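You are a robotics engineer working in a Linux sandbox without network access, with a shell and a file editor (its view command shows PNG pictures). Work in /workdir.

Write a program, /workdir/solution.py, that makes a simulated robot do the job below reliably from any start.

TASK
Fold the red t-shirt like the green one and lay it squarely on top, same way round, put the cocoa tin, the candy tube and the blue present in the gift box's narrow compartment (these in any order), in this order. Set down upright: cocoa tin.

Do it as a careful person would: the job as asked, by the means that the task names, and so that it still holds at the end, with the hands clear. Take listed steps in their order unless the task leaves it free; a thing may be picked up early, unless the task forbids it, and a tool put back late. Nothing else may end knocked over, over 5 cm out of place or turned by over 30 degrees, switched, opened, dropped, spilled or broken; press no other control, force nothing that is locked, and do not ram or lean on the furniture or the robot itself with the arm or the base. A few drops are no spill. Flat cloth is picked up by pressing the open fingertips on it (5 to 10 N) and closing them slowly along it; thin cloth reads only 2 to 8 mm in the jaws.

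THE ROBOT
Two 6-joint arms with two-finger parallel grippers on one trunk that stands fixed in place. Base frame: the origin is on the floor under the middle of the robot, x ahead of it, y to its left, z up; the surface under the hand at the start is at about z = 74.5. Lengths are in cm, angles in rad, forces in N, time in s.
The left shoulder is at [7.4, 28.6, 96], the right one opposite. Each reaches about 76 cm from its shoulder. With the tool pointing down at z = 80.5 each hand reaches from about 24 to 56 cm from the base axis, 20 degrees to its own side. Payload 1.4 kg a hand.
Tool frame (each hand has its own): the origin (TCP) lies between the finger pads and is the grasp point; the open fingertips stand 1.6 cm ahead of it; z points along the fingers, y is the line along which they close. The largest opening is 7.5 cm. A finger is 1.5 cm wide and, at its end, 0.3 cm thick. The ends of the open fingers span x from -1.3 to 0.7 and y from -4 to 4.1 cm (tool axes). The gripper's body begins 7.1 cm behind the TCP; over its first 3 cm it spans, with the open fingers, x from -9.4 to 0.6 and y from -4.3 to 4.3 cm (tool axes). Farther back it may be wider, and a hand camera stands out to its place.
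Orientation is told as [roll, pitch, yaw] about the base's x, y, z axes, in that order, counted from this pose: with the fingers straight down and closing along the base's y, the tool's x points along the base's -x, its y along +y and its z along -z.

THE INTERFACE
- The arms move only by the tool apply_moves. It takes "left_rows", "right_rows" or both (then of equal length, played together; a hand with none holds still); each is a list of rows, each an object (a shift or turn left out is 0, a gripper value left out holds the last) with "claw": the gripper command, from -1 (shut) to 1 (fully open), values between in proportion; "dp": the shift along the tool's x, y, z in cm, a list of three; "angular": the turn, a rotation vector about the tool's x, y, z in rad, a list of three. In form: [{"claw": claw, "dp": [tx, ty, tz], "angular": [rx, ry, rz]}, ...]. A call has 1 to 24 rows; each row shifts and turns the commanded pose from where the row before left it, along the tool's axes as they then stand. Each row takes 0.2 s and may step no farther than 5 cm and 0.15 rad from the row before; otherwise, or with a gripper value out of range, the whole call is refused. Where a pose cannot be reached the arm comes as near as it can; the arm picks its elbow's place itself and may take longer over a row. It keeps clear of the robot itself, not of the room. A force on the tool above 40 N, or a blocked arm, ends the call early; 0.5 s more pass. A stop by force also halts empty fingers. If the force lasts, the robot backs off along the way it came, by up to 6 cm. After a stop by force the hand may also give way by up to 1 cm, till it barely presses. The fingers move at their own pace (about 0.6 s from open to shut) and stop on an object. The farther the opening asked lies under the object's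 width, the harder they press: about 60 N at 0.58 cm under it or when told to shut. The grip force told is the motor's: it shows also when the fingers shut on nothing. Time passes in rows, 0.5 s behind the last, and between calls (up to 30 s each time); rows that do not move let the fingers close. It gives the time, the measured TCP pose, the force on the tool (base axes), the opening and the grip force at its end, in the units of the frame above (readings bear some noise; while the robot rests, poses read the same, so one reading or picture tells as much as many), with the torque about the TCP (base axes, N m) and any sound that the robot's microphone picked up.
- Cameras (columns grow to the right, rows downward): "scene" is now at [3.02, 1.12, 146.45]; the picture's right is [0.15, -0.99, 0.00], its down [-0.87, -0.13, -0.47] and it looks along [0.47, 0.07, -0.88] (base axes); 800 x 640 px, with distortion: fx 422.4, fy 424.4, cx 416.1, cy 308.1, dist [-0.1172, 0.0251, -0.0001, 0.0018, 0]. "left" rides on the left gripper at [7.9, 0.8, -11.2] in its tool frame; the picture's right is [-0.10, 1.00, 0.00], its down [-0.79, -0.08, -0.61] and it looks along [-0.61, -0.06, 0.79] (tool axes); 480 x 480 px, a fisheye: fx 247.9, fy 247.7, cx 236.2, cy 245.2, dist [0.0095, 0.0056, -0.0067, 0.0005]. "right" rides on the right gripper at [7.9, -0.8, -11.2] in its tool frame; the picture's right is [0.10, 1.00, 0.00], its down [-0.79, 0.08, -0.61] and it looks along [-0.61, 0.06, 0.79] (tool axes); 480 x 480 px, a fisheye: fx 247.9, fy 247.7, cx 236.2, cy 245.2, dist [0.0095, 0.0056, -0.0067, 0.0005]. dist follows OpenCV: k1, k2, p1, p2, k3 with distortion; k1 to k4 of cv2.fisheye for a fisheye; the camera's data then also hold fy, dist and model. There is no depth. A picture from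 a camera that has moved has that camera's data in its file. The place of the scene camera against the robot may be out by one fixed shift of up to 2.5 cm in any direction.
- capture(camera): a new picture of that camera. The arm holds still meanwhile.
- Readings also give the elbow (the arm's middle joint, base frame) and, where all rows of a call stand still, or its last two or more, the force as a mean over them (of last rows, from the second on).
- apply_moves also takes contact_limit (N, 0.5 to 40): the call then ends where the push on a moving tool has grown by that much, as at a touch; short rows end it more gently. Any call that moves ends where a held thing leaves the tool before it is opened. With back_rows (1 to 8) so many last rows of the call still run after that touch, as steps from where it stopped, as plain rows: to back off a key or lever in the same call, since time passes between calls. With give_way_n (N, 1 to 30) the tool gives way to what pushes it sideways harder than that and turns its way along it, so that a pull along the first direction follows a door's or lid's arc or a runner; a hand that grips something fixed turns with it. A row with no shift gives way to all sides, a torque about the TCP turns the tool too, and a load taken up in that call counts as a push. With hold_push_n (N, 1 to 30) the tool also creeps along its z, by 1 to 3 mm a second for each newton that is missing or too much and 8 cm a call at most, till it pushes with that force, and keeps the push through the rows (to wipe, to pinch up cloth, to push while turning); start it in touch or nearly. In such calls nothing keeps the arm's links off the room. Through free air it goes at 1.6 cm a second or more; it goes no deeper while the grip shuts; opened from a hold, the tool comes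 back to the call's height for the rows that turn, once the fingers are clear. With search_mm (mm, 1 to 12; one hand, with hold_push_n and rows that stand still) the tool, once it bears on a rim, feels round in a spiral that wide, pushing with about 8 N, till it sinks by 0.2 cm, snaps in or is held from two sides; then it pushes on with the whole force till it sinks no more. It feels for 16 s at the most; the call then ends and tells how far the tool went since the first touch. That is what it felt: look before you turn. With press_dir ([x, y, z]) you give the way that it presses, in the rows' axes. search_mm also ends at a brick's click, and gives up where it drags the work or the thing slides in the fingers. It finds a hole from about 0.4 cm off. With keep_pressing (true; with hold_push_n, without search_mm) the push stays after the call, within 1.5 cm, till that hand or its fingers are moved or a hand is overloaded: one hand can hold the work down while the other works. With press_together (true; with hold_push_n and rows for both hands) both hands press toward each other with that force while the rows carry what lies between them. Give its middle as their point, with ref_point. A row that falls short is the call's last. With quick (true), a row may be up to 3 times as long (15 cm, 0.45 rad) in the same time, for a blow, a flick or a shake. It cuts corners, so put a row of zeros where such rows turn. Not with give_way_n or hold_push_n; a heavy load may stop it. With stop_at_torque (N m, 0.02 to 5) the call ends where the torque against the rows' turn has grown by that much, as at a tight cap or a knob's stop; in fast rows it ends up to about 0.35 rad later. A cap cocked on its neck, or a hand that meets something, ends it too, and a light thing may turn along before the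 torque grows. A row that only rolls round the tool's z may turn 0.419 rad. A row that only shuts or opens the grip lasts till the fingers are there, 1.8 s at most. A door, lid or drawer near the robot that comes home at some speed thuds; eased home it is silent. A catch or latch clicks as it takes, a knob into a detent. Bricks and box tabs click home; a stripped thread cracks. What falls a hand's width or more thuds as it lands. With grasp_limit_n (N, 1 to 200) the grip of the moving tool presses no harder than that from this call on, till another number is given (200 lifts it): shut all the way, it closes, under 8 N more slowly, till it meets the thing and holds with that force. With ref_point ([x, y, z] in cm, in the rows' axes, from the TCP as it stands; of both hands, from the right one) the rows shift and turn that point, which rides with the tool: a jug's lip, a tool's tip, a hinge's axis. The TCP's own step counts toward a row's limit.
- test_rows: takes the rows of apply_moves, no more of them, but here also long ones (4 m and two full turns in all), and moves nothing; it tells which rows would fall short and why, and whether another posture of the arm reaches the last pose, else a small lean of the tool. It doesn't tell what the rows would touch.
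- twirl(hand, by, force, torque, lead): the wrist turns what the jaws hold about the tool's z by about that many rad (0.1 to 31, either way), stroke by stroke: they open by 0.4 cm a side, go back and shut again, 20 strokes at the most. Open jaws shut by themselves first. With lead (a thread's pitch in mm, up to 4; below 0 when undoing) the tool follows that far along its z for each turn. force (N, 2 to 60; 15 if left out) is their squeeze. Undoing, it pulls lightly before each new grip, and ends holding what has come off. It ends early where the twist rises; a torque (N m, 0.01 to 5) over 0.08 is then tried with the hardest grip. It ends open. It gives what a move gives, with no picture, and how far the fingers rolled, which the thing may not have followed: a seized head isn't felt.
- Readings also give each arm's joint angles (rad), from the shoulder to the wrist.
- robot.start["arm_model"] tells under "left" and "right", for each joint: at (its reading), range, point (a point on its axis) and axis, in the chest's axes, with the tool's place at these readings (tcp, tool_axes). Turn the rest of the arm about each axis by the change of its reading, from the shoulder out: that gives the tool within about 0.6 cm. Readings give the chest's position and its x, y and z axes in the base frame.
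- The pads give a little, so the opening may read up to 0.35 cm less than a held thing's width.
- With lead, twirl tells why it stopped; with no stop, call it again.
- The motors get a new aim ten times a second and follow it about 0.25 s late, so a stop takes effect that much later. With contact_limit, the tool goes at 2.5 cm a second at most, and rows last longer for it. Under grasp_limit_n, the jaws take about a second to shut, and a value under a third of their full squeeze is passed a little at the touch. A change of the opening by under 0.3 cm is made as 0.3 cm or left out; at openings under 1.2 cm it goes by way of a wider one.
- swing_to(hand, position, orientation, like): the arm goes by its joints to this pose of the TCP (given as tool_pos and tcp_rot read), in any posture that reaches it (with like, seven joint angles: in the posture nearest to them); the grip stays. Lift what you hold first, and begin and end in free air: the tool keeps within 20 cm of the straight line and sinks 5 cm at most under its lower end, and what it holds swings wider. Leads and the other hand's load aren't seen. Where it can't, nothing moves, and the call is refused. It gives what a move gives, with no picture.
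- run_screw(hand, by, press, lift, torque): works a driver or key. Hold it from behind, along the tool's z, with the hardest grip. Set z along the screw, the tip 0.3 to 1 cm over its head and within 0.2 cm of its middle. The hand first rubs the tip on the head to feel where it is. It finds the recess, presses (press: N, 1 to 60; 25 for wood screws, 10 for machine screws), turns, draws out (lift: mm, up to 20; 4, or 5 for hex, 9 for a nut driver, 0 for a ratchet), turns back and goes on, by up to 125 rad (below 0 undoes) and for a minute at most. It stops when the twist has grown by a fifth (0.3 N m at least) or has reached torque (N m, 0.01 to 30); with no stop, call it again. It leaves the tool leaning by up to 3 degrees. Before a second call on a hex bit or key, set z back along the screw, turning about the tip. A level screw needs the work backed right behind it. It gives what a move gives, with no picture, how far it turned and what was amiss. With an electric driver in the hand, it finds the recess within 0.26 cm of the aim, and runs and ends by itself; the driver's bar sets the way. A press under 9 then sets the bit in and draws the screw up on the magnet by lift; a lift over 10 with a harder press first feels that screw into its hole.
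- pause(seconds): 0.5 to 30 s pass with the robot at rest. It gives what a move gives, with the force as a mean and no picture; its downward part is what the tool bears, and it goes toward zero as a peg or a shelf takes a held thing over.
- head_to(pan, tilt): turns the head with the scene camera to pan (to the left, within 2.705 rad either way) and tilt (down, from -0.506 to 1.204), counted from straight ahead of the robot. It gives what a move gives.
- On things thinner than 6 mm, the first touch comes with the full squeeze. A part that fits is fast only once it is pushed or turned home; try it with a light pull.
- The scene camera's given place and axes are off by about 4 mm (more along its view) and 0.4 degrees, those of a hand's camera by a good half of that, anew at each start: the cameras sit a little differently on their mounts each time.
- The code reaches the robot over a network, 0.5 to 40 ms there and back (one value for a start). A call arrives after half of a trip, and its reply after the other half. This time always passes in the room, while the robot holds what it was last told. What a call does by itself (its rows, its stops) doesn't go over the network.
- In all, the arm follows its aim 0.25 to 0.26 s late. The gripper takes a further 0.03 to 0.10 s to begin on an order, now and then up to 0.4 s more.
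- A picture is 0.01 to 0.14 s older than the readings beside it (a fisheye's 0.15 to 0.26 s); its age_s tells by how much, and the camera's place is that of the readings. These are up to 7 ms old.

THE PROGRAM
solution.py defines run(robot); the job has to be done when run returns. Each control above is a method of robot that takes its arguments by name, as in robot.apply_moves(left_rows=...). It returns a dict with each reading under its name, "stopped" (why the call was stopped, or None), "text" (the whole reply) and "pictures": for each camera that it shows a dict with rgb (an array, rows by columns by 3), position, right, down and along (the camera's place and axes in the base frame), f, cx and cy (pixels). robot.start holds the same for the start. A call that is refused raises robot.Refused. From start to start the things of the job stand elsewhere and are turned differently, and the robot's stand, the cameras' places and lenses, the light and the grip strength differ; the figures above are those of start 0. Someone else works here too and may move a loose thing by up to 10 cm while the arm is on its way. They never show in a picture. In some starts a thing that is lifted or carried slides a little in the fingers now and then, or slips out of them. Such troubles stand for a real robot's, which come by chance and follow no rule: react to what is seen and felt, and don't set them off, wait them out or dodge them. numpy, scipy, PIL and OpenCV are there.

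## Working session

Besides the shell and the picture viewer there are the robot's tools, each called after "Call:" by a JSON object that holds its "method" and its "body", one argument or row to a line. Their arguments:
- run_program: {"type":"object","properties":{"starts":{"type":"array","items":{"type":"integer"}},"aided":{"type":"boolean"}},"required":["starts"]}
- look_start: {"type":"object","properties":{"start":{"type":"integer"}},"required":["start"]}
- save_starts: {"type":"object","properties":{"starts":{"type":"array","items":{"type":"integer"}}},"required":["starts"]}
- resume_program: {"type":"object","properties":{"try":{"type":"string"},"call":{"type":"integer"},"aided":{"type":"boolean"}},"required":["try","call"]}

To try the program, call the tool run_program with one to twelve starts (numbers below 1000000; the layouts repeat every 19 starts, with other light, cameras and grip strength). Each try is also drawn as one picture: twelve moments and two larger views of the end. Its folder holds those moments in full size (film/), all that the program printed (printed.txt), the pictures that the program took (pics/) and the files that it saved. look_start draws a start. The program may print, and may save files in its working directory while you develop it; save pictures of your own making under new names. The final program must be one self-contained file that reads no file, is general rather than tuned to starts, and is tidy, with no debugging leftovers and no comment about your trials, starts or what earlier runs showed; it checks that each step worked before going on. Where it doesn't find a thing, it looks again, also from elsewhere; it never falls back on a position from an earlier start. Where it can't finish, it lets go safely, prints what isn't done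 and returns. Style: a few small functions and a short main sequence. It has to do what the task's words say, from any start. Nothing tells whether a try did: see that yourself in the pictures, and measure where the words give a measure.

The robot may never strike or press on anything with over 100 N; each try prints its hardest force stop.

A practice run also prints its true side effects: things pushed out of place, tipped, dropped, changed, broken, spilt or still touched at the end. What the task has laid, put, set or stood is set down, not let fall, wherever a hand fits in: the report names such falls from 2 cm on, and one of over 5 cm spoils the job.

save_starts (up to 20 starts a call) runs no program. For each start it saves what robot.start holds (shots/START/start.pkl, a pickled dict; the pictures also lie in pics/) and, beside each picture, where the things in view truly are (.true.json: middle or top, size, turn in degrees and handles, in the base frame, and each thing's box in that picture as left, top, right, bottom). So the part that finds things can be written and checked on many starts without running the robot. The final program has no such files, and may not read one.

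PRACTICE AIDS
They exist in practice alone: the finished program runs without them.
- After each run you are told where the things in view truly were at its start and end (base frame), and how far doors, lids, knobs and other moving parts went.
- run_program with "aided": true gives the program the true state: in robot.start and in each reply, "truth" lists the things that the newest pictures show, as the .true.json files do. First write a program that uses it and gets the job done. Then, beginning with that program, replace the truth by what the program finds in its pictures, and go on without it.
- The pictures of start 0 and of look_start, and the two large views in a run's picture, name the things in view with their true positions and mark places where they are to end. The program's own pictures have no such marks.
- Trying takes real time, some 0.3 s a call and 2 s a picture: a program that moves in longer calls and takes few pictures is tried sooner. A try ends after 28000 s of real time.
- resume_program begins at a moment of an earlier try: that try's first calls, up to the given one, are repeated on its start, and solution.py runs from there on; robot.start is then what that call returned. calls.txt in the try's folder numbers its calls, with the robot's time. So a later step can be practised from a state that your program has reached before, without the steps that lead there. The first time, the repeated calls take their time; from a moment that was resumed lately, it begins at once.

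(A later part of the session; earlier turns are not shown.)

```bash
cd /workdir; sed -n 420,800p solution.py
```

```text
            rg, gb = rg + WOOD[0] - np.median(rg[table]), gb + WOOD[1] - np.median(gb[table])
        self.warmth = rg + gb
        self.red = (rg - gb > .28) & (rg > .75)
        self.green = (rg < .2) & (gb - rg > .5)
        self.wood = (self.warmth > 1.02) & (rg > .35) & (light > 50) & ~self.red
        self.pale = (self.warmth < 1.02) & (light > 75) & ~self.green
        self.bare = np.hypot(rg - .65, gb - .9) < .2
        self.gold = (gb > 1.22) & (rg > .45)
        self.brown = ((rg > np.clip(gb - .02, .76, .86)) & (gb > .68) | (rg > .6) & (rg > gb) & (light < 85)) & ~self.gold
        self.blue = (self.warmth < .8) & grown(opened((self.warmth < .4) & (rg < .17), 2), 5)
        self.white = (self.warmth < 1.25) & (light > 80) & ~self.green
        ridges = cv2.morphologyEx(g, cv2.MORPH_TOPHAT, disc(11))
        self.stripes = (rg - gb > .03) & (rg > .5) & ((gb < .75) & (light > 65) | grown((ridges > .3) & (self.warmth < 1.5), 7))
        self.lines = (ridges > .09) & (self.warmth < 1.15) & (light > 80) & ~grown(self.stripes | self.blue, 11)
        rows, cols = np.indices(r.shape)
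        self.free = np.pad(np.ones(np.subtract(r.shape, 6), bool), 3)
        self.free &= (np.hypot(cols - self.K[0, 2], rows - self.K[1, 2]) < 255) | (self.lens is cv2)

    def hide_hand(self, arm):
        """Leaves out the hand that carries this camera."""
        tips = self.pixels([arm.at + arm.axes @ [0, s * (arm.width / 2 + .8), .6] for s in (-1, 1)])
        rows, cols = np.indices(self.free.shape)
        below = rows - tips[:, 1].min() + 4
        flare = np.minimum(below, 110)
        self.free &= (below < 0) | (cols < tips[0, 0] - flare) | (cols > tips[1, 0] + flare)
        return self

    def rays(self, pixels):
        if not len(pixels):
            return np.zeros((0, 3))
        xy = self.lens.undistortPoints(np.array(pixels, float).reshape(-1, 1, 2), self.K, self.dist)[:, 0]
        return np.c_[xy, np.ones(len(xy))] @ self.axes.T

    def pixels(self, points):
        local = (np.reshape(points, (-1, 1, 3)) - self.eye) @ self.axes
        return self.lens.projectPoints(local, np.zeros(3), np.zeros(3), self.K, self.dist)[0][:, 0]

    def border(self, mask, beside=None):
        """The rays to the outer border of a mask; with 'beside', only where that colour adjoins."""
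        contours = cv2.findContours(mask.astype(np.uint8), cv2.RETR_EXTERNAL, cv2.CHAIN_APPROX_NONE)[0]
        px = np.vstack([np.zeros((0, 2), int)] + [c[:, 0] for c in contours if len(c) > 40])
        valid = self.free if beside is None else self.free & grown(opened(beside), 5)
        px = px[valid[px[:, 1], px[:, 0]]]
        inward = np.dstack(np.gradient(cv2.GaussianBlur(mask.astype(np.float32), (0, 0), 1.5))[::-1])[px[:, 1], px[:, 0]]
        return self.rays(px - .5 * inward / (np.linalg.norm(inward, axis=1, keepdims=True) + 1e-6))

    def rims(self):
        """The rays to thin, pale lines such as the tops of the box's walls."""
        return self.rays(np.argwhere(self.lines & self.free)[:, ::-1])

    def outline(self, mask, z, beside=None):
        return hit(self.eye, self.border(mask, beside), z)


def colour_cast(picture):
    """By how much the camera shows the wood off its colour. The wood is the warmest of the table's frequent colours."""
    view = View(picture)
    px = np.argwhere(view.free)[::7]
    x, y = hit(view.eye, view.rays(px[:, ::-1]), TABLE).T
    r, g, b = view.colour[tuple(px[(np.abs(x - 52) < 24) & (np.abs(y - 10) < 45)].T)].T
    counts = np.histogram2d(r - g - WOOD[0], g - b - WOOD[1], 41, [[-.41, .41]] * 2, weights=r > np.log(55))[0]
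    rg, gb = np.mgrid[-.4:.41:.02, -.4:.41:.02]
    best = np.argmax(cv2.GaussianBlur(counts * 1., (0, 0), 2) * np.exp(2 * (rg + gb) - 10 * (rg - gb) ** 2))
    return np.array([rg.flat[best], gb.flat[best]])


def place(points, polygon, guess=None, least=.6):
    """The frame in which the polygon fits these points best; it has to fit the least share of them."""
    if len(points) < 40:
        raise Trouble('a shirt is not to be seen')
    points = thinned(points)
    middle = polygon.mean(0)
    guesses = [guess] if guess else [Frame(points.mean(0) - Frame((0, 0), a)(*middle), a) for a in rad([-25, 0, 25])]

    def frame(x):
        return Frame(x[:2] - Frame((0, 0), x[2])(*middle), x[2])

    fits = [robust_fit(lambda x: outside(frame(x).local(points), polygon), [*g(*middle), g.yaw], [8, 8, .4]) for g in guesses]
    x, share = max(fits, key=lambda fit: fit[1])
    if share < least:
        raise Trouble('a shirt does not lie as it should')
    return frame(x)


class Eyes:
    """The cameras. Their colours and the scene camera's place are corrected by what the pictures show."""

    def __init__(self, rig):
        self.rig, self.shift, self.head = rig, np.zeros(3), None
        self.casts = {camera: colour_cast(picture) for camera, picture in rig.robot.start['pictures'].items()}

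    def view(self, camera):
        self.rig.read(self.rig.robot.pause(seconds=.5))
        picture = self.rig.robot.capture(camera=camera)['pictures'][camera]
        return View(picture, self.casts[camera], self.shift if camera == 'scene' else 0.)

    def scenes(self):
        """Views of the table with the arms out of the way, each with the head turned differently."""
        self.rig.park()
        for head in HEAD_POSES:
            if head != self.head:
                self.rig.robot.head_to(pan=head[0], tilt=head[1])
                self.head = head
            yield self.view('scene')

    def look(self, find):
        """What find(view) gives for the first view in which it has no trouble."""
        for view in self.scenes():
            try:
                return find(view)
            except Trouble as trouble:
                last = trouble
        raise last

    def level(self, view, outlines):
        """Corrects the scene camera's height so that outlines (rays, frame, polygon, z) have their true size."""
        def misses(x):
            return np.concatenate([
                outside(Frame(frame.o + x[3 * i + 1:3 * i + 3], frame.yaw + x[3 * i + 3]).local(
                    hit(view.eye + x[0] * UP, thinned(rays), z)), polygon)
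                for i, (rays, frame, polygon, z) in enumerate(outlines)])
        x, _ = robust_fit(misses, np.zeros(1 + 3 * len(outlines)), [3] + [5, 5, .2] * len(outlines), (.8, .3))
        self.shift[2] += x[0]
        view.eye[2] += x[0]

    def offset(self, arm, polygon, z, doubt=1.5):
        """How far the red outline lies from this polygon, seen from the hand and at its fingertips."""
        view = self.view(arm.side).hide_hand(arm)
        fix = fix_hand(arm, view, view.border(opened(view.red), view.wood), lambda points: outside(points, polygon), z, doubt)
        if not fix:
            raise Trouble('the red shirt is no longer where it was')
        return -fix[0][:2]

    def corner(self, arm, upper):
        """The u of the half-folded shirt's near end and the v of its right side there, seen from the hand."""
        view = self.view(arm.side)
        u, v = upper.local(view.outline(largest(view.red), TABLE + 1.5)).T
        near = np.sort(np.r_[u[np.abs(v) < 6], np.full(6, 99)])[5]
        side = np.sort(v[np.abs(u - near - 3) < 2])
        if abs(near - 21) > 6 or len(side) < 10:
            raise Trouble('the red shirt is no longer where it was')
        return near, side[2]

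    def error(self, arm, pile):
        """How far the hand is from where it reads, seen against the green shirt."""
        view = self.view(arm.side).hide_hand(arm)
        green = largest(view.green)
        rays = view.border(green, (view.pale | view.wood) & ~core(green))
        fix = fix_hand(arm, view, rays, lambda points: outside(pile.local(points), PILE), PILE_TOP - .3, 1.5)
        if not fix:
            raise Trouble('the green shirt is no longer where it was')
        return fix[0]

    def near_end(self, arm, error, box, pile):
        """The least u at which the red shirt touches the pile, seen from a hand with that error."""
        view = self.view(arm.side).hide_hand(arm)
        fix = fix_hand(arm, view, view.rims(), lambda points: off_rims(box.local(points + error[:2])), RIM, .7, .35)
        shift, turn = fix or (np.zeros(3), np.eye(3))
        eye = arm.at + xyz(error, 0) + shift + turn @ (view.eye - arm.at)
        u, v = pile.local(hit(eye, view.border(largest(view.red)) @ turn.T, PILE_TOP + 1)).T
        u = np.sort(u[(np.abs(u) < 16) & (np.abs(v) < 14)])
        if len(u) < 40:
            raise Trouble('the red shirt does not hang over the green one')
        return u[5]


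def fix_hand(arm, view, rays, distances, z, doubt, least=.5):
    """The shift and turn of the hand from its reading by which its rays meet the level z at distance zero."""
    points = hit(view.eye, rays, z)
    rays = thinned(rays[(np.linalg.norm(points - arm.at[:2], axis=1) < 22) & (np.abs(distances(points)) < 2 + 2 * doubt)], 200)
    if len(rays) < 30:
        return None
    weights = np.minimum(1, 2 * (rays[:, 2] / np.linalg.norm(rays, axis=1)) ** 2) ** .7

    def misses(x):
        turn = turned(x[3:])
        return weights * distances(hit(arm.at + x[:3] + turn @ (view.eye - arm.at), rays @ turn.T, z))

    x, share = robust_fit(misses, np.zeros(6), [doubt, doubt, .5, .06, .06, .04 * doubt])
    return (x[:3], turned(x[3:])) if share > least else None


def off_rims(points):
    """The signed distance of points in the box's frame from the nearest of its walls' tops."""
    u, v = points.T
    off = np.array([np.abs(u) - 17.6, u - 8.8, np.abs(v) - 12.2])
    return np.where((off[0] > 1) | (off[2] > 1), np.maximum(off[0], off[2]), off[np.abs(off).argmin(0), np.arange(len(u))])


def table_edge(view):
    """The y at which the table ends on the right, just before the wall."""
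    ys = np.arange(-60, -36, .25)
    px = view.pixels([(x, y, TABLE) for y in ys for x in range(40, 76, 2)]).astype(int)
    px = np.clip(px, 0, np.array(view.free.shape[::-1]) - 1)
    warmth = np.median(view.warmth[px[:, 1], px[:, 0]].reshape(len(ys), -1), 1)
    return ys[np.argmax(warmth > warmth.max() - .27)]


def find_box(view, guess):
    """The box's frame, by the tops of its walls."""
    points = hit(view.eye, view.rims(), RIM)
    points = thinned(points[outside(guess.local(points), BOX) < 11], 300)
    fits = [robust_fit(lambda x: off_rims(Frame(x[:2], x[2]).local(points)), [*guess(u, v), guess.yaw], [8, 8, .4], (1.5, .4))
            for u, v in ((0, 0), (6, 0), (-6, 0), (0, 6), (0, -6)) if len(points) > 50]
    x, share = max(fits, key=lambda fit: fit[1], default=(None, 0))
    if share < .35:
        raise Trouble('the box is not to be seen')
    return Frame(x[:2], x[2])


def find_pile(view):
    """The frames of the box and of the green shirt in it."""
    pile = place(view.outline(largest(view.green), PILE_EDGE), PILE)
    return find_box(view, pile.shifted(4.9 * pile.u)), pile


def survey(eyes, view):
    """Finds the scene camera's height and the wall. Gives the box."""
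    red, rim = view.border(largest(view.red), view.wood), view.border(opened(view.pale), view.wood)
    box = find_pile(view)[0]
    rim = rim[np.abs(outside(box.local(hit(view.eye, rim, RIM)), BOX)) < 1.2]
    eyes.level(view, [(red, place(hit(view.eye, red, CLOTH), SHIRT, least=.3), SHIRT, CLOTH), (rim, box, BOX, RIM)])
    eyes.rig.wall = table_edge(view) - 1
    return box


# ---------------------------------------------------------------- the shirt

SIDE_FOLD = 7.2


def nip(rig, bites, inward, gap, z, lags):
    """Presses one finger on each bite {arm: xy} and one beside the cloth, draws that one in and lifts a little.

    The stroke is longer by the lags {arm: cm}. Gives how far friction held each hand back.
    """
    fitting = rig.orient({arm: (xyz(bite, z), arm.angles) for arm, bite in bites.items()}, TABLE + 1, (1.5, 1, 4))
    rig.travel({arm: (arm.p + xyz(bite - inward * gap / 2 - arm.at[:2], 0), fitting[arm][1]) for arm, bite in bites.items()},
               step=1.5, weights=(1.5, 1, 4), gap=gap)
    above = {arm: xyz(bite - inward * gap / 2, z + 1.6 + arm.drop(gap)) for arm, bite in bites.items()}
    rig.shift({arm: above[arm] - arm.at for arm in bites})
    rig.settle(above)
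    stroke = xyz(inward * (gap / 2 - .2), 0)
    free = {arm: (arm.p + stroke + 2 * UP, arm.angles) for arm in bites}
    touch = {arm: arm.p + (z - arm.at[2]) * UP for arm in bites}
    press = {arm: pushing(arm.side, touch[arm], arm.R, -7 * UP) for arm in bites}
    rig.travel({arm: (touch[arm] - .3 * UP, arm.angles) for arm in bites},
               {arm: (p, angles_of(R)) for arm, (p, R) in press.items()}, step=.7, floor=TABLE - 5, weights=(4, 4, 4))
    ends = rig.orient({arm: (arm.p + stroke + xyz(lags[arm] * inward, 0), arm.angles) for arm in bites}, TABLE - 5, (4, 4, 4))
    rig.move({arm: [(p, tool(angles), 0.)] for arm, (p, angles) in ends.items()}, rows=int(gap / .8))
    rig.jaws(bites, 0.)
    lags = {arm: np.clip(lags[arm] + (bite - arm.at[:2]) @ inward - .8, 0, 3) for arm, bite in bites.items()}
    rig.travel(free, step=1.5, floor=TABLE - 5, weights=(3, 3, 3))
    return lags


def pinch(rig, bites, inward, gap, z=CLOTH, thinnest=.1):
    """Takes the cloth at the bites {arm: xy}. A hand that gets too little of it tries again, deeper."""
    lags = dict.fromkeys(bites, 0.)
    for deeper in (0, .5, 1):
        lags = nip(rig, {arm: bite + deeper * inward for arm, bite in bites.items()}, inward, gap, z, lags)
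        bites = {arm: bite for arm, bite in bites.items() if arm.width < thinnest}
        if not bites:
            return
    raise Trouble('the fingers missed the cloth')


def check_hold(*arms):
    if min(arm.width for arm in arms) < .06:
        raise Trouble('the cloth slipped out of the fingers')


def make_room(rig, eyes):
    """Slides the shirt away from the robot until the hands have room at its hem. Gives its frame and the box's."""
    L = rig.L
    for slides_left in (2, 1, 0):
        shirt, (box, _) = eyes.look(lambda view: (place(view.outline(largest(view.red), CLOTH, view.wood), SHIRT), find_pile(view)))
        short = 26 - shirt.world(SHIRT)[:, 0].min()
        if short < 2 or not slides_left:
            return shirt, box
        angles = [shirt.yaw, rad(20), 0]
        rig.travel({L: (shirt(33, 0, 88), angles)}, {L: (shirt(33, 0, TABLE + 3), angles)}, gap=5.)
        p, axes = pushing(L.side, L.p + (CLOTH - L.at[2]) * UP, L.R, -4 * UP)
        rig.travel({L: (p, angles_of(axes))}, {L: (p + xyz((short + 1) * shirt.u, 0), angles_of(axes))},
                   step=.8, floor=TABLE - 5, weights=(4, 4, 4))
        rig.shift({L: xyz(L.at - L.p, 7)})


def half_fold(rig, eyes):
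    """Lays the hem on the shoulders, drawing the shirt near on the way. Gives the frame of its upper half."""
    L, R = rig.arms
    shirt, box = make_room(rig, eyes)
    across = {L: 14.8, R: -14.8}

    def hands(frame, u, height, roll=0.):
        return {arm: (frame(u, v, TABLE + height), [frame.yaw + np.pi / 2, 0, rad(roll)]) for arm, v in across.items()}

    rig.travel({L: hands(shirt, 2, 14)[L], R: ((27, -12, 97), rad([40, 20, 0]))}, gap=3.2)
    rig.travel(hands(shirt, 1.5, 12), hands(shirt, .1, 4.5, -3), weights=(1, .5, 2))
    pinch(rig, {arm: shirt(1.7, v) + eyes.offset(arm, shirt.world(SHIRT), CLOTH, 2) for arm, v in across.items()}, shirt.u, 3.2)
    half = np.linalg.norm(L.at - R.at) / 2 + .3
    across.update({L: half, R: -half})
    near = max(29, shirt.world(SHIRT)[:, 0].min() - 1)
    clear = max(box(u, 12.5)[1] for u in (-12, 0)) + 28.5
    upper = Frame((near - 21.3, np.clip(shirt(28, 0)[1], clear, max(clear, 25))), 0.)
    rig.travel(hands(shirt, 2, 6), hands(upper, 17, 14), hands(upper, 15.8, 25), hands(upper, 22, 21), hands(upper, 32, 14), step=2.5)
    check_hold(L, R)
    left, right = (upper(34, v) + eyes.offset(arm, upper.world(SHIRT), CLOTH, 3) for arm, v in across.items())
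    yaw = heading(left - right) - np.pi / 2
    upper = Frame((left + right) / 2 - 34 * unit(yaw), yaw)
    wiped = rig.orient(hands(upper, 41, 1, 15), RIM + 1, (2, 1, 1))
    end = {arm: (upper(37.4, v, TABLE + 1.6), wiped[arm][1]) for arm, v in across.items()}
    rig.travel(hands(upper, 34.4, 12, 5), hands(upper, 36.7, 6.5, 10), end, step=1.5, floor=RIM, weights=(2, 1, 1))
    rig.settle({arm: p for arm, (p, _) in end.items()})
    check_hold(L, R)
    rig.jaws(across, 2.)
    rig.shift({arm: xyz(1.2 * upper.u, TABLE + .5 + arm.drop(2.) - arm.at[2]) for arm in across}, step=.8)
    rig.shift({arm: xyz(2.3 * upper.u, 0) for arm in across}, step=1.)
    return upper


def find_upper(view, guess, z):
    """The frame of the shirt's upper half, by the sleeves that lie flat, and the outline of all of it at the level z."""
    cloth = opened(view.red)
    points = view.outline(cloth, CLOTH, view.wood)
    upper = guess
    for reach, least in ((5, 0), (1.5, .7)):
        local = upper.local(points)
        upper = place(points[(np.abs(local[:, 1]) > 18.5) & (np.abs(outside(local, SHIRT)) < reach)], SHIRT, upper, least)
    return upper, view.outline(largest(view.red), z)


def fold_line(upper, outline):
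    """The v of the folded side as a function of u."""
    u, v = upper.local(outline).T
    side = (np.abs(v + 9) < 6) & (np.abs(u - 31.5) < 7.5)
    if side.sum() < 20:
        raise Trouble('the side of the shirt is not folded')
    return np.poly1d(np.polyfit(u[side], v[side], 1))


def fold_left(eyes, upper):
    """How much farther in the side fold has to come, as the scene camera shows it past the hand."""
    view = eyes.view('scene')
    try:
        seen = find_upper(view, upper, CLOTH)[0]
        return -fold_line(seen, view.outline(opened(view.red), TABLE + 1.5, view.wood))(31) - SIDE_FOLD
    except Trouble:
        return 2.


def side_fold(rig, eyes, upper):
    """Draws the shirt toward the box by its right cuff and folds that side in. Gives the upper half's new frame."""
    L = rig.L
    (upper, outline), (box, _) = eyes.look(lambda view: (find_upper(view, upper, CLOTH), find_pile(view)))
    cuff = Frame(upper(30.5, -23.85), upper.yaw - rad(30))

    def hand(u, v, height, yaw, roll):
        return {L: (upper(u, v, TABLE + height), [upper.yaw + rad(yaw), 0, rad(roll)])}

    rig.travel({L: (cuff(0, .3, 88), [cuff.yaw, 0, 0])}, {L: (cuff(0, .3, TABLE + 4.5), [cuff.yaw, 0, rad(3)])}, gap=3.2, weights=(1, .5, 2))
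    offset = eyes.offset(L, thinned(outline), CLOTH, 2)
    pinch(rig, {L: cuff(0, 1.9) + offset}, cuff.v, 3.2)
    room = outside(box.local([upper(u, -8) for u in (22, 44)]), BOX).min()
    drag = np.clip(min(room - 11, upper(24, -8)[1] - 10), 0, 9)
    upper = upper.shifted(offset)
    start = hand(32, -21.3, 6, -15, 10)
    upper = upper.shifted(-drag * upper.v)
    rig.travel(start, hand(32, -21.3, 6, -15, 10), step=1.5)
    rig.travel(hand(31, -16, 10.5, 0, 5), hand(31, -9, 12.5, 0, 0), hand(30.8, -1, 9.5, 5, -5), hand(30.8, 3.5, 3.5, 10, -10), step=2)
    more = np.clip(2 * fold_left(eyes, upper.shifted(-offset)) + 1.4, 0, 10)
    end = hand(30.8, upper.local(L.at)[1] + more, 2.5, 15, -40)
    rig.travel(hand(30.8, 3.5 + more / 2, 4.5, 12, -25), end, step=1.5)
    rig.settle({L: end[L][0]})
    check_hold(L)
    rig.jaws([L], 2.5)
    rig.shift({L: xyz(upper.v * 3.5, -.3)})
    return upper.shifted(-offset)


class Fold:
```

```bash
cd /workdir; sed -n 800,1304p solution.py
```

```text
class Fold:
    """The shirt's folded side: where along it each hand takes it, and the poses of the hands that hold it."""

    def __init__(self, rig, upper, outline, pile):
        u, v = upper.local(outline).T
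        near = np.median(u[(u < u.min() + 2.5) & (np.abs(v) < 6)])
        self.upper, self.outline, self.pile, self.line = upper, outline, pile, fold_line(upper, outline)
        self.along, self.middle = {rig.L: 37., rig.R: near + 2.1}, (near + 42.4) / 2
        self.lean = {rig.L: rad([-3, 0, -35]), rig.R: rad([10, 23, 5])}
        self.errors, self.tilt = {}, 0.

    def pose(self, arm, v, z, angles):
        """The hand by so much to the left of its place on the fold."""
        return self.upper(self.along[arm], self.line(self.along[arm]) + v, z), angles + [self.upper.yaw, 0, 0]

    def lifted(self, v, z):
        return {arm: self.pose(arm, v, z, angles) for arm, angles in self.lean.items()}

    def over(self, v, height, slope=0., skew=0.):
        """The hands over the pile, where the cloth runs up to them leaning left by the slope."""
        hands = {}
        for (arm, u), sign in zip(self.along.items(), (1, -1)):
            extra = -self.line(u) - SIDE_FOLD + sign * self.tilt
            up, left = unit(rad(slope)) * [extra, (extra + sign) / 2]
            p = self.pile(u - self.middle + .1 * sign, v + left + skew * sign, PILE_TOP + height + up)
            hands[arm] = p - self.errors[arm], self.lean[arm] + [self.pile.yaw, 0, -rad(slope) / 3 * (sign < 0)]
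        return hands


def approach(rig, eyes, fold, arm, look, angles, v):
    """Takes the hand's error over the pile, then brings the hand over the folded side."""
    pile = fold.pile
    spot, look = (max(fold.along[arm] - fold.middle, 29 - pile.o[0], -6), 4), look + [pile.yaw, 0, 0]
    rig.travel({arm: (pile(*spot, 92), look)}, {arm: (pile(*spot, 85), look)}, gap=5.8)
    fold.errors[arm] = eyes.error(arm, pile)
    rig.travel({arm: fold.pose(arm, -3 * (arm is rig.R), 86, angles)}, {arm: fold.pose(arm, v, TABLE + 6, angles)}, weights=(1.2, .7, 4))


def take_fold(rig, eyes, fold):
    """Pinches the folded side at the shoulder with the left hand and at the near end with the right."""
    L, R = rig.arms
    upper = fold.upper
    approach(rig, eyes, fold, L, rad([-3, 0, -25]), rad([0, 0, 6]), .5)
    bite = fold.pose(L, 3.4, TABLE, np.zeros(3))[0][:2] + eyes.offset(L, thinned(fold.outline), TABLE + 1.5, 2)
    pinch(rig, {L: bite}, upper.v, 5.8, TABLE + .5, .37)
    rig.travel({L: (xyz(L.p[:2] - 1.5 * upper.v, TABLE + 2.5), rad([-3, 0, -52]) + [upper.yaw, 0, 0])})
    approach(rig, eyes, fold, R, rad([10, 12, 0]), rad([10, 22, 5]), 1.5)
    pinch(rig, {R: upper(*np.add(eyes.corner(R, upper), (2.3, 2.9)))}, upper.v, 5.6, TABLE + .5, .35)


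def land_sleeve(rig, eyes, fold, box):
    """Lays the hanging sleeve on the pile from left to right. If it lands askew, lifts it and lays it anew."""
    over = fold.over
    rig.travel(fold.lifted(3, 90), fold.lifted(-3, 106), over(5.6, 32.5), step=2.5, weights=(1, 1, .5))
    for tries_left in (2, 1, 0):
        rig.read(rig.robot.pause(seconds=1))
        check_hold(*rig.arms)
        rig.travel(over(4.6, 30, 0, .6), over(-2.6, 23, 0, 1.1), over(-6.6, 18.5, 0, 1.1), step=1.5, floor=RIM, weights=(1, 1, .5))
        off = eyes.near_end(rig.R, fold.errors[rig.R], box, fold.pile) + 11.2
        if abs(off) < 1.3 - .2 * tries_left or not tries_left:
            return
        fold.tilt = np.clip(fold.tilt - .4 * off, -1.4, 1.4)
        rig.travel(over(-2.6, 23.5), over(4.6, 30), over(5.6, 32.5), step=2, floor=RIM, weights=(1, 1, .5))


def lay(rig, eyes, upper):
    """Lays the shirt on the pile, its open side first and its front over that. Gives the pile for the right hand."""
    (upper, outline), (box, pile) = eyes.look(lambda view: (find_upper(view, upper, TABLE + 1.5), find_pile(view)))
    fold = Fold(rig, upper, outline, pile)
    take_fold(rig, eyes, fold)
    land_sleeve(rig, eyes, fold, box)
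    over, end = fold.over, fold.over(5.5, 3, 90)
    rig.travel(over(-6.4, 14.5, 10, 1.1), over(-5, 12, 20, .6), over(-1, 8.9, 45), over(3.2, 5.6, 70), end, step=1.5, floor=RIM)
    rig.settle({arm: p + xyz(pile.u * ((arm.at - p)[:2] @ pile.u), 0) for arm, (p, _) in end.items()})
    rig.read(rig.robot.pause(seconds=1))
    rig.shift({arm: (arm.at[2] + 1 - arm.p[2]) * UP for arm in rig.arms}, step=.6, gap=3.6)
    rig.shift({arm: xyz(2.8 * pile.v, .8) for arm in rig.arms})
    eyes.shift[:2] -= fold.errors[rig.R][:2]
    return pile.shifted(-fold.errors[rig.R][:2])


def pat(rig, pile):
    """Tips the left fold outward, then presses both side folds flat."""
    R = rig.R
    angles = [pile.yaw, rad(20), 0]
    rig.park(rig.L)
    presses = (6.5, -6), (0, -6), (-7, -6), (-7.5, .5), (-7.5, 4.5), (-3, 6.7), (-7.5, 7)
    for u, start, v in [(u, 2, 6.6) for u in (-6.5, 0, 6.5)] + [(u, v, v) for u, v in presses]:
        rig.travel({R: (pile(u, start, PILE_TOP + 7), angles)}, gap=2.)
        p, axes = pushing(R.side, pile(u, v, PILE_TOP + 1), R.R, -5 * UP)
        rig.travel({R: (pile(u, start, PILE_TOP + 4), R.angles)}, {R: (pile(u, v, PILE_TOP + 3.2), R.angles)},
                   {R: (p, angles_of(axes))}, step=1., floor=TABLE - 5, weights=(4, 4, 4))
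        rig.travel({R: (pile(u, v, PILE_TOP + 2), angles)}, {R: (pile(u, v, PILE_TOP + 7), angles)}, step=3, floor=TABLE - 5)


def check_shirt(view, pile):
    """Tells how far (cm) the red shirt's edges lie from the green one's at the most."""
    u, v = pile.local(view.outline(largest(view.red), PILE_TOP + 1.5)).T
    if len(u) < 40:
        raise Trouble('the red shirt is not to be seen')
    edges = np.r_[np.percentile(u, [3, 97]), np.percentile(v, [3, 97])]
    return np.abs(edges - [-11.5, 10.2, -9.5, 10.5]).max()


# ---------------------------------------------------------------- the gifts

COMPARTMENT, SLOTS = 13.25, (6.1, -.8, -7.6)
STACK_TOP = 81.
FINGER = np.array([[.7, .3, 0], [-1.3, .3, 0], [.6, .9, -3], [-4, .9, -3], [.6, 1.8, -7], [-8, 1.8, -7]])


class Gift:
    """A gift's size, its colours (body, top), whether it has to end upright, and how it was last seen."""

    def __init__(self, name, width, height, sides, colours, upright=False):
        self.name, self.width, self.height, self.colours, self.upright = name, width, height, colours, upright
        self.grip, self.opening = .77 * height, min(width + 2.6, 7.5)
        self.steady = .5 * np.arctan2(width, height)
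        self.round = sides > 4
        self.radius = width / 2 / (1 if self.round else np.sqrt(.5))
        self.ring = self.radius * unit((np.arange(sides) + .5) * 2 * np.pi / sides).T
        self.middle, self.yaw, self.lying, self.dropped, self.failed = None, 0., False, False, []

    @property
    def axis(self):
        return xyz(unit(self.yaw), 0) if self.lying else UP

    def rings(self, middle, yaw, lying):
        """The rims of its foot, of its lid's lower edge and of its top."""
        points = [xyz(p, z) for z in (-self.height / 2, self.height / 2 - .9, self.height / 2) for p in self.ring]
        return middle + Rotation.from_euler('yz', [lying * np.pi / 2, yaw]).apply(points)

    def block(self):
        """The gift as an obstacle: frame, half sizes, rounding and top."""
        if self.lying or not self.round:
            half = (self.height if self.lying else self.width) / 2, self.width / 2
            return Frame(self.middle, self.yaw), half, 0, self.middle[2] + self.width / 2
        return Frame(self.middle, 0), (0, 0), self.radius, self.middle[2] + self.height / 2


def make_gifts():
    return [Gift('cocoa tin', 4.6, 6., 16, ('brown', 'gold'), upright=True),
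            Gift('candy tube', 3.6, 7.5, 16, ('stripes', 'white')),
            Gift('blue present', 4.2, 3.6, 4, ('blue', 'blue'))]


def votes_for(view, gift):
    """Where the picture speaks for (1) or against (-1) the gift's body and its top, and where to start looking."""
    cloth = grown(opened(view.red & ~view.brown & ~grown(view.white, 3), 9), 9)
    body, top = (getattr(view, colour) & view.free & ~cloth for colour in gift.colours)
    seeds = opened(body | top & view.gold, 2)
    size = 7 if view.lens is cv2 else 17
    body = closed(opened(body, 2), size)
    against = view.free & (view.bare | view.pale & ~top) & ~closed(seeds, 2 * size)
    return [own * 1. - (against & ~own) for own in (body, top)], grown(seeds, size)


def likeness(view, votes, rings):
    """The votes within a gift's outline in the picture, the outline's area, and the contrast across it."""
    foot, neck, top = view.pixels(rings).reshape(3, -1, 2).astype(np.float32)
    outline = cv2.convexHull(np.vstack([foot, top]))[:, 0]
    (x0, y0), (x1, y1) = np.clip([outline.min(0), outline.max(0) + 2], 0, view.free.shape[::-1]).astype(int)
    if x1 <= x0 or y1 <= y0:
        return 0, 1, 0
    parts = [(1, np.vstack([foot, neck])), (2, np.vstack([neck, top]))]
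    lid, axis = rings[-len(top):].mean(0), rings[-1] - rings[len(top) - 1]
    labels = np.zeros((y1 - y0, x1 - x0), np.uint8)
    for label, points in parts if (view.eye - lid) @ axis > 0 else parts[::-1]:
        cv2.fillConvexPoly(labels, cv2.convexHull((16 * (points - [x0, y0])).astype(np.int32)), label, shift=4)
    sides = np.roll(outline, -1, 0) - outline
    lengths = np.linalg.norm(sides, axis=1) + 1e-6
    points = outline[:, None] + sides[:, None] * np.linspace(.05, .95, 10)[:, None]
    across = (sides[:, ::-1] * [1.3, -1.3] / lengths[:, None])[:, None]
    inner, outer = (cv2.remap(view.colour, (points + s * across).astype(np.float32), None, cv2.INTER_LINEAR) for s in (-1, 1))
    contrast = np.tanh(np.linalg.norm(inner - outer, axis=2) / .45).mean(1) @ lengths / lengths.sum()
    return sum(vote[y0:y1, x0:x1][labels == k + 1].sum() for k, vote in enumerate(votes)), cv2.contourArea(outline) + 1, contrast


def fit_outline(view, votes, rings_at, first, steps, doubts):
    """The values near the first for which rings_at(values) suit the picture best: score, share of votes, values."""
    x = first = np.array(first, float)
    area = likeness(view, votes, rings_at(x))[1]

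    def score(x):
        votes_in, _, contrast = likeness(view, votes, rings_at(x))
        return votes_in / area + contrast * (scale < .4) - .02 * np.sum(((x - first) / doubts) ** 2)

    for scale in (1, .5, .3, .15, .07):
        best = score(x)
        for _ in range(6):
            before = best
            for step in scale * np.vstack([steps, np.negative(steps)]):
                if (value := score(x + step)) > best:
                    x, best = x + step, value
            if best == before:
                break
    votes_in, final, contrast = likeness(view, votes, rings_at(x))
    return best * area + (final - area) * contrast, votes_in / final, x


def find_gift(view, gift, wall):
    """Looks for the gift in the picture and notes how it stands. Tells whether it is there."""
    votes, seeds = votes_for(view, gift)
    _, _, stats, centres = cv2.connectedComponentsWithStats(seeds.astype(np.uint8))
    fits = []
    for k in 1 + np.argsort(-stats[1:, 4])[:6]:
        spot = hit(view.eye, view.rays([centres[k]]), TABLE + 2.5)[0]
        area = (gift.width * view.K[0, 0] / np.linalg.norm(xyz(spot, TABLE + 2.5) - view.eye)) ** 2
        if not (15 < spot[0] < 77 and wall - 1 < spot[1] < 30 and .3 < stats[k, 4] / area < 7):
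            continue
        poses = [(False, 0)] + [(True, yaw) for yaw in rad([0, 90, 180, 270])] if gift.round else [(False, 0), (False, .8)]
        for lying, yaw in poses:
            z = TABLE + (gift.width if lying else gift.height) / 2
            sight = xyz(spot, z) - view.eye
            steps = [[1, 0, 0, 0], [0, 1, 0, 0], [*1.5 * sight / np.linalg.norm(sight), 0], [0, 0, 0, .4]]
            score, share, x = fit_outline(view, votes, lambda x: gift.rings(x[:3], x[3], lying), [*spot, z, yaw],
                                          steps[:3 if gift.round and not lying else 4], [9, 9, .2, 9])
            rings = gift.rings(x[:3], x[3], lying)
            own, wide = (likeness(view, [votes[0] > 0] * 2, x[:3] + scale * (rings - x[:3]))[0] for scale in (1.15, 2))
            fits.append((score / area - .1 * lying - 3 * (wide - own) / (own + 1), share, x[:3], x[3], lying))
    fits.sort(key=lambda fit: -fit[0])
    if not fits or fits[0][0] < 1.4 or fits[0][1] < .05:
        return False
    gift.middle, gift.yaw, gift.lying = fits[0][2:]
    return True


def refind_gift(view, gift):
    """Corrects the gift's place by a hand camera's picture. Tells whether it is still about there."""
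    axes = Rotation.align_vectors([gift.middle - view.eye], [UP])[0].as_matrix()
    _, share, x = fit_outline(view, votes_for(view, gift)[0], lambda x: gift.rings(gift.middle + axes @ x[:3], gift.yaw + x[3], gift.lying),
                              np.zeros(4), np.diag([1, 1, .8, .2])[:3 if gift.round and not gift.lying else 4], [2, 2, .8, .3])
    if share < .3 or np.linalg.norm(x[:3]) > 3:
        return False
    gift.middle, gift.yaw = gift.middle + axes @ x[:3], gift.yaw + x[3]
    return True


def in_hand(view, arm, gift, held):
    """The rims, in the tool's axes, of a gift that has to end upright and may have slid between the pads."""
    if not gift.upright:
        return held

    def slid(x):
        return (held - [0, 0, -1.2]) @ turned([0, x[2], 0]).T + [x[0], x[3], x[1] - 1.2]

    _, share, x = fit_outline(view, votes_for(view, gift)[0], lambda x: arm.at + slid(x) @ arm.axes.T, np.zeros(4),
                              np.vstack([np.diag([.8, .8, .15, .3]), [-.6, .8, 0, 0], [-.4, 0, .15, 0]]), [1.2, 1.2, .2, .25])
    return slid(x) if share > .3 else held


def box_blocks(box):
    """The box's walls and the shirts in it as obstacles."""
    walls = [(17.8, 0, .3, 12.5), (8.8, 0, .3, 12.5), (-17.8, 0, .3, 12.5), (0, 12.3, 18, .3), (0, -12.3, 18, .3)]
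    return ([(Frame(box(u, v), box.yaw), half, 0, RIM) for u, v, *half in walls]
            + [(Frame(box(-4.9, 0), box.yaw), (11.5, 10), 0, STACK_TOP)])


def distance(points, radii, blocks):
    """The least distance of balls from the blocks."""
    return min((beyond(np.c_[beyond(np.abs(frame.local(points)) - half) - rounding, points[:, 2] - top]) - radii).min()
               for frame, half, rounding, top in blocks)


def clearance(rig, p, angles, gap, blocks):
    """How clear of everything (cm) the right hand is in this pose."""
    R = tool(angles)
    fingers = np.vstack([FINGER + [0, gap / 2, 0], (FINGER + [0, gap / 2, 0]) * [1, -1, 1]])
    balls, room = shape('right', p, R)
    points = np.vstack([p + fingers @ R.T, balls[BODY]])
    clear = distance(points, np.r_[np.full(len(fingers), -.5), RADII[BODY]], blocks)
    platform = beyond(np.c_[points[:len(fingers), 0] - 17, points[:len(fingers), 2] - 87]).min()
    return min(clear, 2 * platform, 1 + 2 * max(room[0], 0), 2 - 2 * rig.lacks({rig.R: (p, R)}, TABLE - .5).max())


def grasp_point(gift, middle, angles, axis=UP):
    """Where the fingertips are when they hold the gift."""
    return middle + (gift.grip - gift.height / 2) * axis + tool(angles) @ [.5, 0, 1.1]


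def leeway(rig, p, angles, gap, blocks):
    """The least clearance on the way to that pose along the fingers."""
    return min(clearance(rig, p - back * tool(angles)[:, 2], angles, gap, blocks) for back in (0, 4, 8))


def takes(rig, gift, blocks):
    """The ways to take the gift: merit, the hand's angles, and the hand's tilt once the gift is upright."""
    outward = heading(gift.middle[:2] - BASE['right'])
    period = np.pi if gift.lying else np.pi / 2
    yaws = rad(np.arange(-100, 101, 10)) if gift.round and not gift.lying else (gift.yaw - outward) % period - np.arange(-1, 3) * period
    return [(leeway(rig, grasp_point(gift, gift.middle, angles, gift.axis), angles, gift.opening, blocks) - .3 * abs(yaw)
             - sum(np.linalg.norm(angles - tried) < .3 for tried in gift.failed),
             angles, tilt + gift.lying * np.pi / 2 * np.cos(angles[0] - gift.yaw))
            for yaw in yaws if abs(yaw) < 2 for tilt in rad(np.arange(-55 * gift.lying, 51, 5)) for angles in [np.array([outward + yaw, tilt, 0])]]


def puts(rig, gift, blocks, spot, yaws, tilts):
    """The ways to stand the gift on the spot: merit, the hand's angles, and the spot."""
    middle = spot + gift.height / 2 * UP
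    return [(leeway(rig, grasp_point(gift, middle, angles), angles, gift.width + 1.6, blocks), angles, spot)
            for yaw in yaws for tilt in tilts for angles in [np.array([yaw, tilt, 0])]]


def pairing(gift, starts, ends):
    """The best take and put that leave the gift about upright: merit, angles, angles and spot."""
    return max(((min(a, b) + .1 * max(a, b) - .5 * abs(put[1]) - .7 * abs(put[1] - tilt) / gift.steady, take, put, spot)
                for a, take, tilt in starts for b, put, spot in ends if abs(put[1] - tilt) <= gift.steady),
               key=lambda plan: plan[0], default=(-99, None, None, None))


def free_slot(gift, blocks, box):
    """The gift's spot in the compartment. The tall gifts fill it from the far side, so that none passes over another."""
    spots = [box(COMPARTMENT, v, BOX_FLOOR) for v in (SLOTS if gift.round else SLOTS[::-1])]
    return max(spots, key=lambda spot: min(distance(spot[None], gift.width / 2, blocks), 1))


def plan_gift(rig, gift, blocks, box):
    """The best move of the gift into its slot or else to a place from where it can be taken there."""
    starts = takes(rig, gift, blocks)
    ends = [(merit - abs(put[0] - box.yaw), put, spot) for merit, put, spot in
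            puts(rig, gift, blocks, free_slot(gift, blocks, box), box.yaw + rad([-10, 0, 10, 20, 30]), rad(np.arange(0, 51, 5)))]
    plan = pairing(gift, starts, ends)
    best, put, _ = max(ends, key=lambda end: end[0])
    if plan[0] > min(best, 1.5) - 1.2:
        return plan
    tilt = max(starts, key=lambda start: start[0] - .5 * abs(start[2] - put[1]))[2]
    ends = []
    for spot in (np.array([x, y, TABLE]) for x in range(32, 57, 4) for y in np.arange(rig.wall + 6, 15, 3)):
        if distance(spot[None], gift.radius + 2.5, blocks) > 0 and abs(box.local(spot)[1]) > 12:
            yaws = heading(spot[:2] - BASE['right']) + rad([-30, 0, 30] if tilt >= 0 else [-90, -60, 60, 90])
            again = max(puts(rig, gift, blocks, spot, yaws if tilt >= 0 else yaws[:1] + np.pi / 2, [put[1]]), key=lambda end: end[0])
            ends += [(min(merit, again[0]) - .01 * np.linalg.norm(spot - gift.middle), angles, spot) for merit, angles, _ in
                     puts(rig, gift, blocks, spot, [again[1][0]] if tilt >= 0 else yaws, [tilt])]
    detour = pairing(gift, starts, ends)
    return (detour[0] - 1,) + detour[1:] if detour[0] > plan[0] + .7 else plan


def carry_height(held, stops, blocks):
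    """By how much the stops (point, angles) must rise for the hand and the points it holds to pass over everything."""
    poses = [(p + (q - p) * t, tool(a + (b - a) * t)) for (p, a), (q, b) in zip(stops, stops[1:]) for t in np.linspace(0, 1, 9)]
    points = np.vstack([np.vstack([p + held @ R.T, shape('right', p, R)[0]]) for p, R in poses])
    radii = np.tile(np.r_[np.zeros(len(held)), RADII], len(poses))
    sag = np.tile(np.r_[np.full(len(held), 2.5), np.full(len(RADII), 1.)], len(poses))
    return next((rise for rise in range(5, 14) if distance(points + (rise - sag)[:, None] * UP, radii, blocks) > 1.6), 14)


def take_gift(rig, eyes, gift, take):
    """Grips the gift where the hand's camera shows it. Gives its rims in the tool's axes."""
    R = rig.R

    def before(back):
        return grasp_point(gift, gift.middle, take, gift.axis) - back * tool(take)[:, 2]

    high = max(before(8)[2], 90)
    rig.travel({R: (xyz(R.p, max(R.p[2], high)), R.angles)}, {R: (xyz(before(8), high), take)}, {R: (before(8), take)}, gap=gift.opening)
    for back in (4, 0):
        if not refind_gift(eyes.view(R.side), gift):
            raise Trouble(f'the {gift.name} is no longer where it was')
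        if gift.lying or not gift.round:
            take[0] += (gift.yaw - take[0] + np.pi / 4) % (np.pi / 2) - np.pi / 4
        rig.steer(R, before(back), take)
    rig.jaws([R], 0., grasp_limit_n=20)
    if abs(R.width - gift.width) > .7:
        raise Trouble('missed the ' + gift.name)
    return (gift.rings(gift.middle, gift.yaw, gift.lying) - R.at) @ R.axes


def resting(gift, held, axes, spot):
    """Where the fingertips are when the gift that they hold in these axes rests on the spot."""
    rims = held @ axes.T
    return spot - xyz(rims[:2 * len(gift.ring)].mean(0), rims[:, 2].min())


def leaning(gift, held, axes, yaw):
    """By how much (rad) the top of the gift that is held in these axes leans toward the yaw."""
    return np.arcsin(np.clip((axes @ (held[-1] - held[len(gift.ring) - 1]))[:2] @ unit(yaw) / gift.height, -1, 1))


def lower(rig, p, angles):
    """Lowers the hand until what it holds rests, as it should with the fingertips at p. Tells whether it got there."""
    R = rig.R
    rig.steer(R, p + 3.6 * UP, angles)
    rig.steer(R, p + 1.2 * UP, angles, 5)
    if R.at[2] < p[2] + 2.1:
        rig.shift({R: (p[2] - 1 - R.at[2]) * UP}, step=.6)
    return R.at[2] < p[2] + 1.7


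def set_down(rig, eyes, gift, held, spot, angles, box):
    """Stands the gift on the spot, by what the hand's camera shows of it and of the box."""
    R = rig.R
    hover = R.p, R.angles
    for tries_left in (2, 1, 0):
        view = eyes.view(R.side)
        rims = in_hand(view, R, gift, held)
        fix = in_compartment(box, spot) and fix_hand(R, view, view.rims(), lambda points: off_rims(box.local(points)), RIM, 1.)
        shift, turn = fix or (np.zeros(3), np.eye(3))
        lean = leaning(gift, rims, turn @ tool(angles), angles[0])
        righted = angles + [0, np.clip(lean - np.clip(lean, -.5 * gift.steady, .5 * gift.steady), -.3, .15), 0]
        if lower(rig, resting(gift, rims, turn @ tool(righted), spot) - shift, righted):
            if gift.upright:
                lean = leaning(gift, in_hand(eyes.view(R.side), R, gift, rims), turn @ R.axes, angles[0])
            if not gift.upright or abs(lean) < 1.25 * gift.steady or not tries_left:
                return
        rig.travel({R: (xyz(R.p, hover[0][2]), R.angles)}, {R: hover}, step=2)
    raise Trouble(f'the {gift.name} does not go down')


def move_gift(rig, eyes, gift, plan, blocks, box):
    """Carries the gift to the plan's spot, or back to where it was if it cannot be set down there."""
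    R = rig.R
    _, take, put, spot = plan
    held = take_gift(rig, eyes, gift, take)
    stops = [(R.at, angles_of(R.axes)), (resting(gift, held, tool(put), spot), put)]
    if in_compartment(box, spot):
        beside = xyz(box.v * (np.clip(box.local(R.p)[1], -16, 16) - box.local(spot)[1]), 0)
        stops.insert(1, (stops[1][0] + beside, (take + 2 * put) / 3))
    rise = carry_height(held, stops, blocks)
    way = [{R: (p + rise * UP, angles)} for p, angles in stops]
    try:
        rig.travel(*way, step=2.2, weights=(1, 3, 3))
        set_down(rig, eyes, gift, held, spot, put, box)
        gift.dropped = False
    except Trouble as trouble:
        if R.width < gift.width - 1 or 'left the tool' in str(trouble):
            gift.dropped = True
        else:
            rig.travel({R: (xyz(R.p, way[-1][R][0][2]), R.angles)}, *way[-2::-1], step=2.2)
            lower(rig, *stops[0])
        raise
    finally:
        rig.move({R: [(None, None, gift.width + 1.8)]}, rows=3)
        rig.shift({R: -5 * R.R[:, 2] + 2 * UP}, step=2)
    gift.middle = spot + gift.height / 2 * UP


def in_compartment(box, point):
    return np.all(np.abs(box.local(point) - [COMPARTMENT, 0]) < [4.2, 12])


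def find_gifts(rig, eyes, gifts):
    """The gifts that are to be seen; the right hand's camera helps to look for those that the head's misses."""
    def views():
        yield from eyes.scenes()
        for x, y in (34, -30), (44, -32), (46, -14):
            rig.travel({rig.R: ((x, y, 98), [0, 0, 0])})
            yield eyes.view('right').hide_hand(rig.R)

    seen = []
    for view in views():
        seen += [gift for gift in gifts if gift not in seen and find_gift(view, gift, rig.wall)]
        if len(seen) == len(gifts):
            break
    return seen


def pack_all(rig, eyes, box):
    """Moves gifts until a look shows them all set down in the compartment. Gives the names of those that are not."""
    gifts = make_gifts()
    rig.spare[0] = .12
    for moves_left in range(12, -1, -1):
        seen = find_gifts(rig, eyes, gifts)
        loose = [gift for gift in seen if not in_compartment(box, gift.middle) or gift.dropped or gift.upright and gift.lying]
        blocks = {gift: box_blocks(box) + [other.block() for other in seen if other is not gift] for gift in loose}
        plans = {gift: plan_gift(rig, gift, blocks[gift], box) for gift in loose}
        gift = max(loose, key=lambda gift: plans[gift][0], default=None)
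        if not gift or plans[gift][0] < -3.5 or not moves_left:
            return [gift.name for gift in gifts if gift in loose or gift not in seen]
        try:
            move_gift(rig, eyes, gift, plans[gift], blocks[gift], box)
        except Trouble as trouble:
            gift.failed.append(plans[gift][1])
            rig.jaws([rig.R], gift.opening)


# ---------------------------------------------------------------- the job

def retried(step, rig, eyes, *facts):
    """Runs a step of the folding; after trouble it lets go and begins that step anew, with a fresh look."""
    for _ in range(2):
        try:
            return step(rig, eyes, *facts)
        except Trouble as trouble:
            rig.let_go()
    return step(rig, eyes, *facts)


def run(robot):
    rig = Rig(robot)
    eyes = Eyes(rig)
    undone = ['the red t-shirt', 'the gifts']
    try:
        eyes.look(lambda view: survey(eyes, view))
        upper = retried(half_fold, rig, eyes)
        upper = retried(side_fold, rig, eyes, upper)
        pile = retried(lay, rig, eyes, upper)
        pat(rig, pile)
        off, box = eyes.look(lambda view: (check_shirt(view, pile), find_box(view, pile.shifted(4.9 * pile.u))))
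        undone = [f'the red t-shirt (an edge is {off:.1f} cm off)'] * int(off > 2.5) + ['the gifts']
        undone[-1:] = pack_all(rig, eyes, box)
    except (Trouble, robot.Refused) as trouble:
        print('Stopped:', trouble)
        with suppress(Trouble):
            rig.let_go()
    print('Not done: ' + ', '.join(undone) if undone else 'Done.')
```

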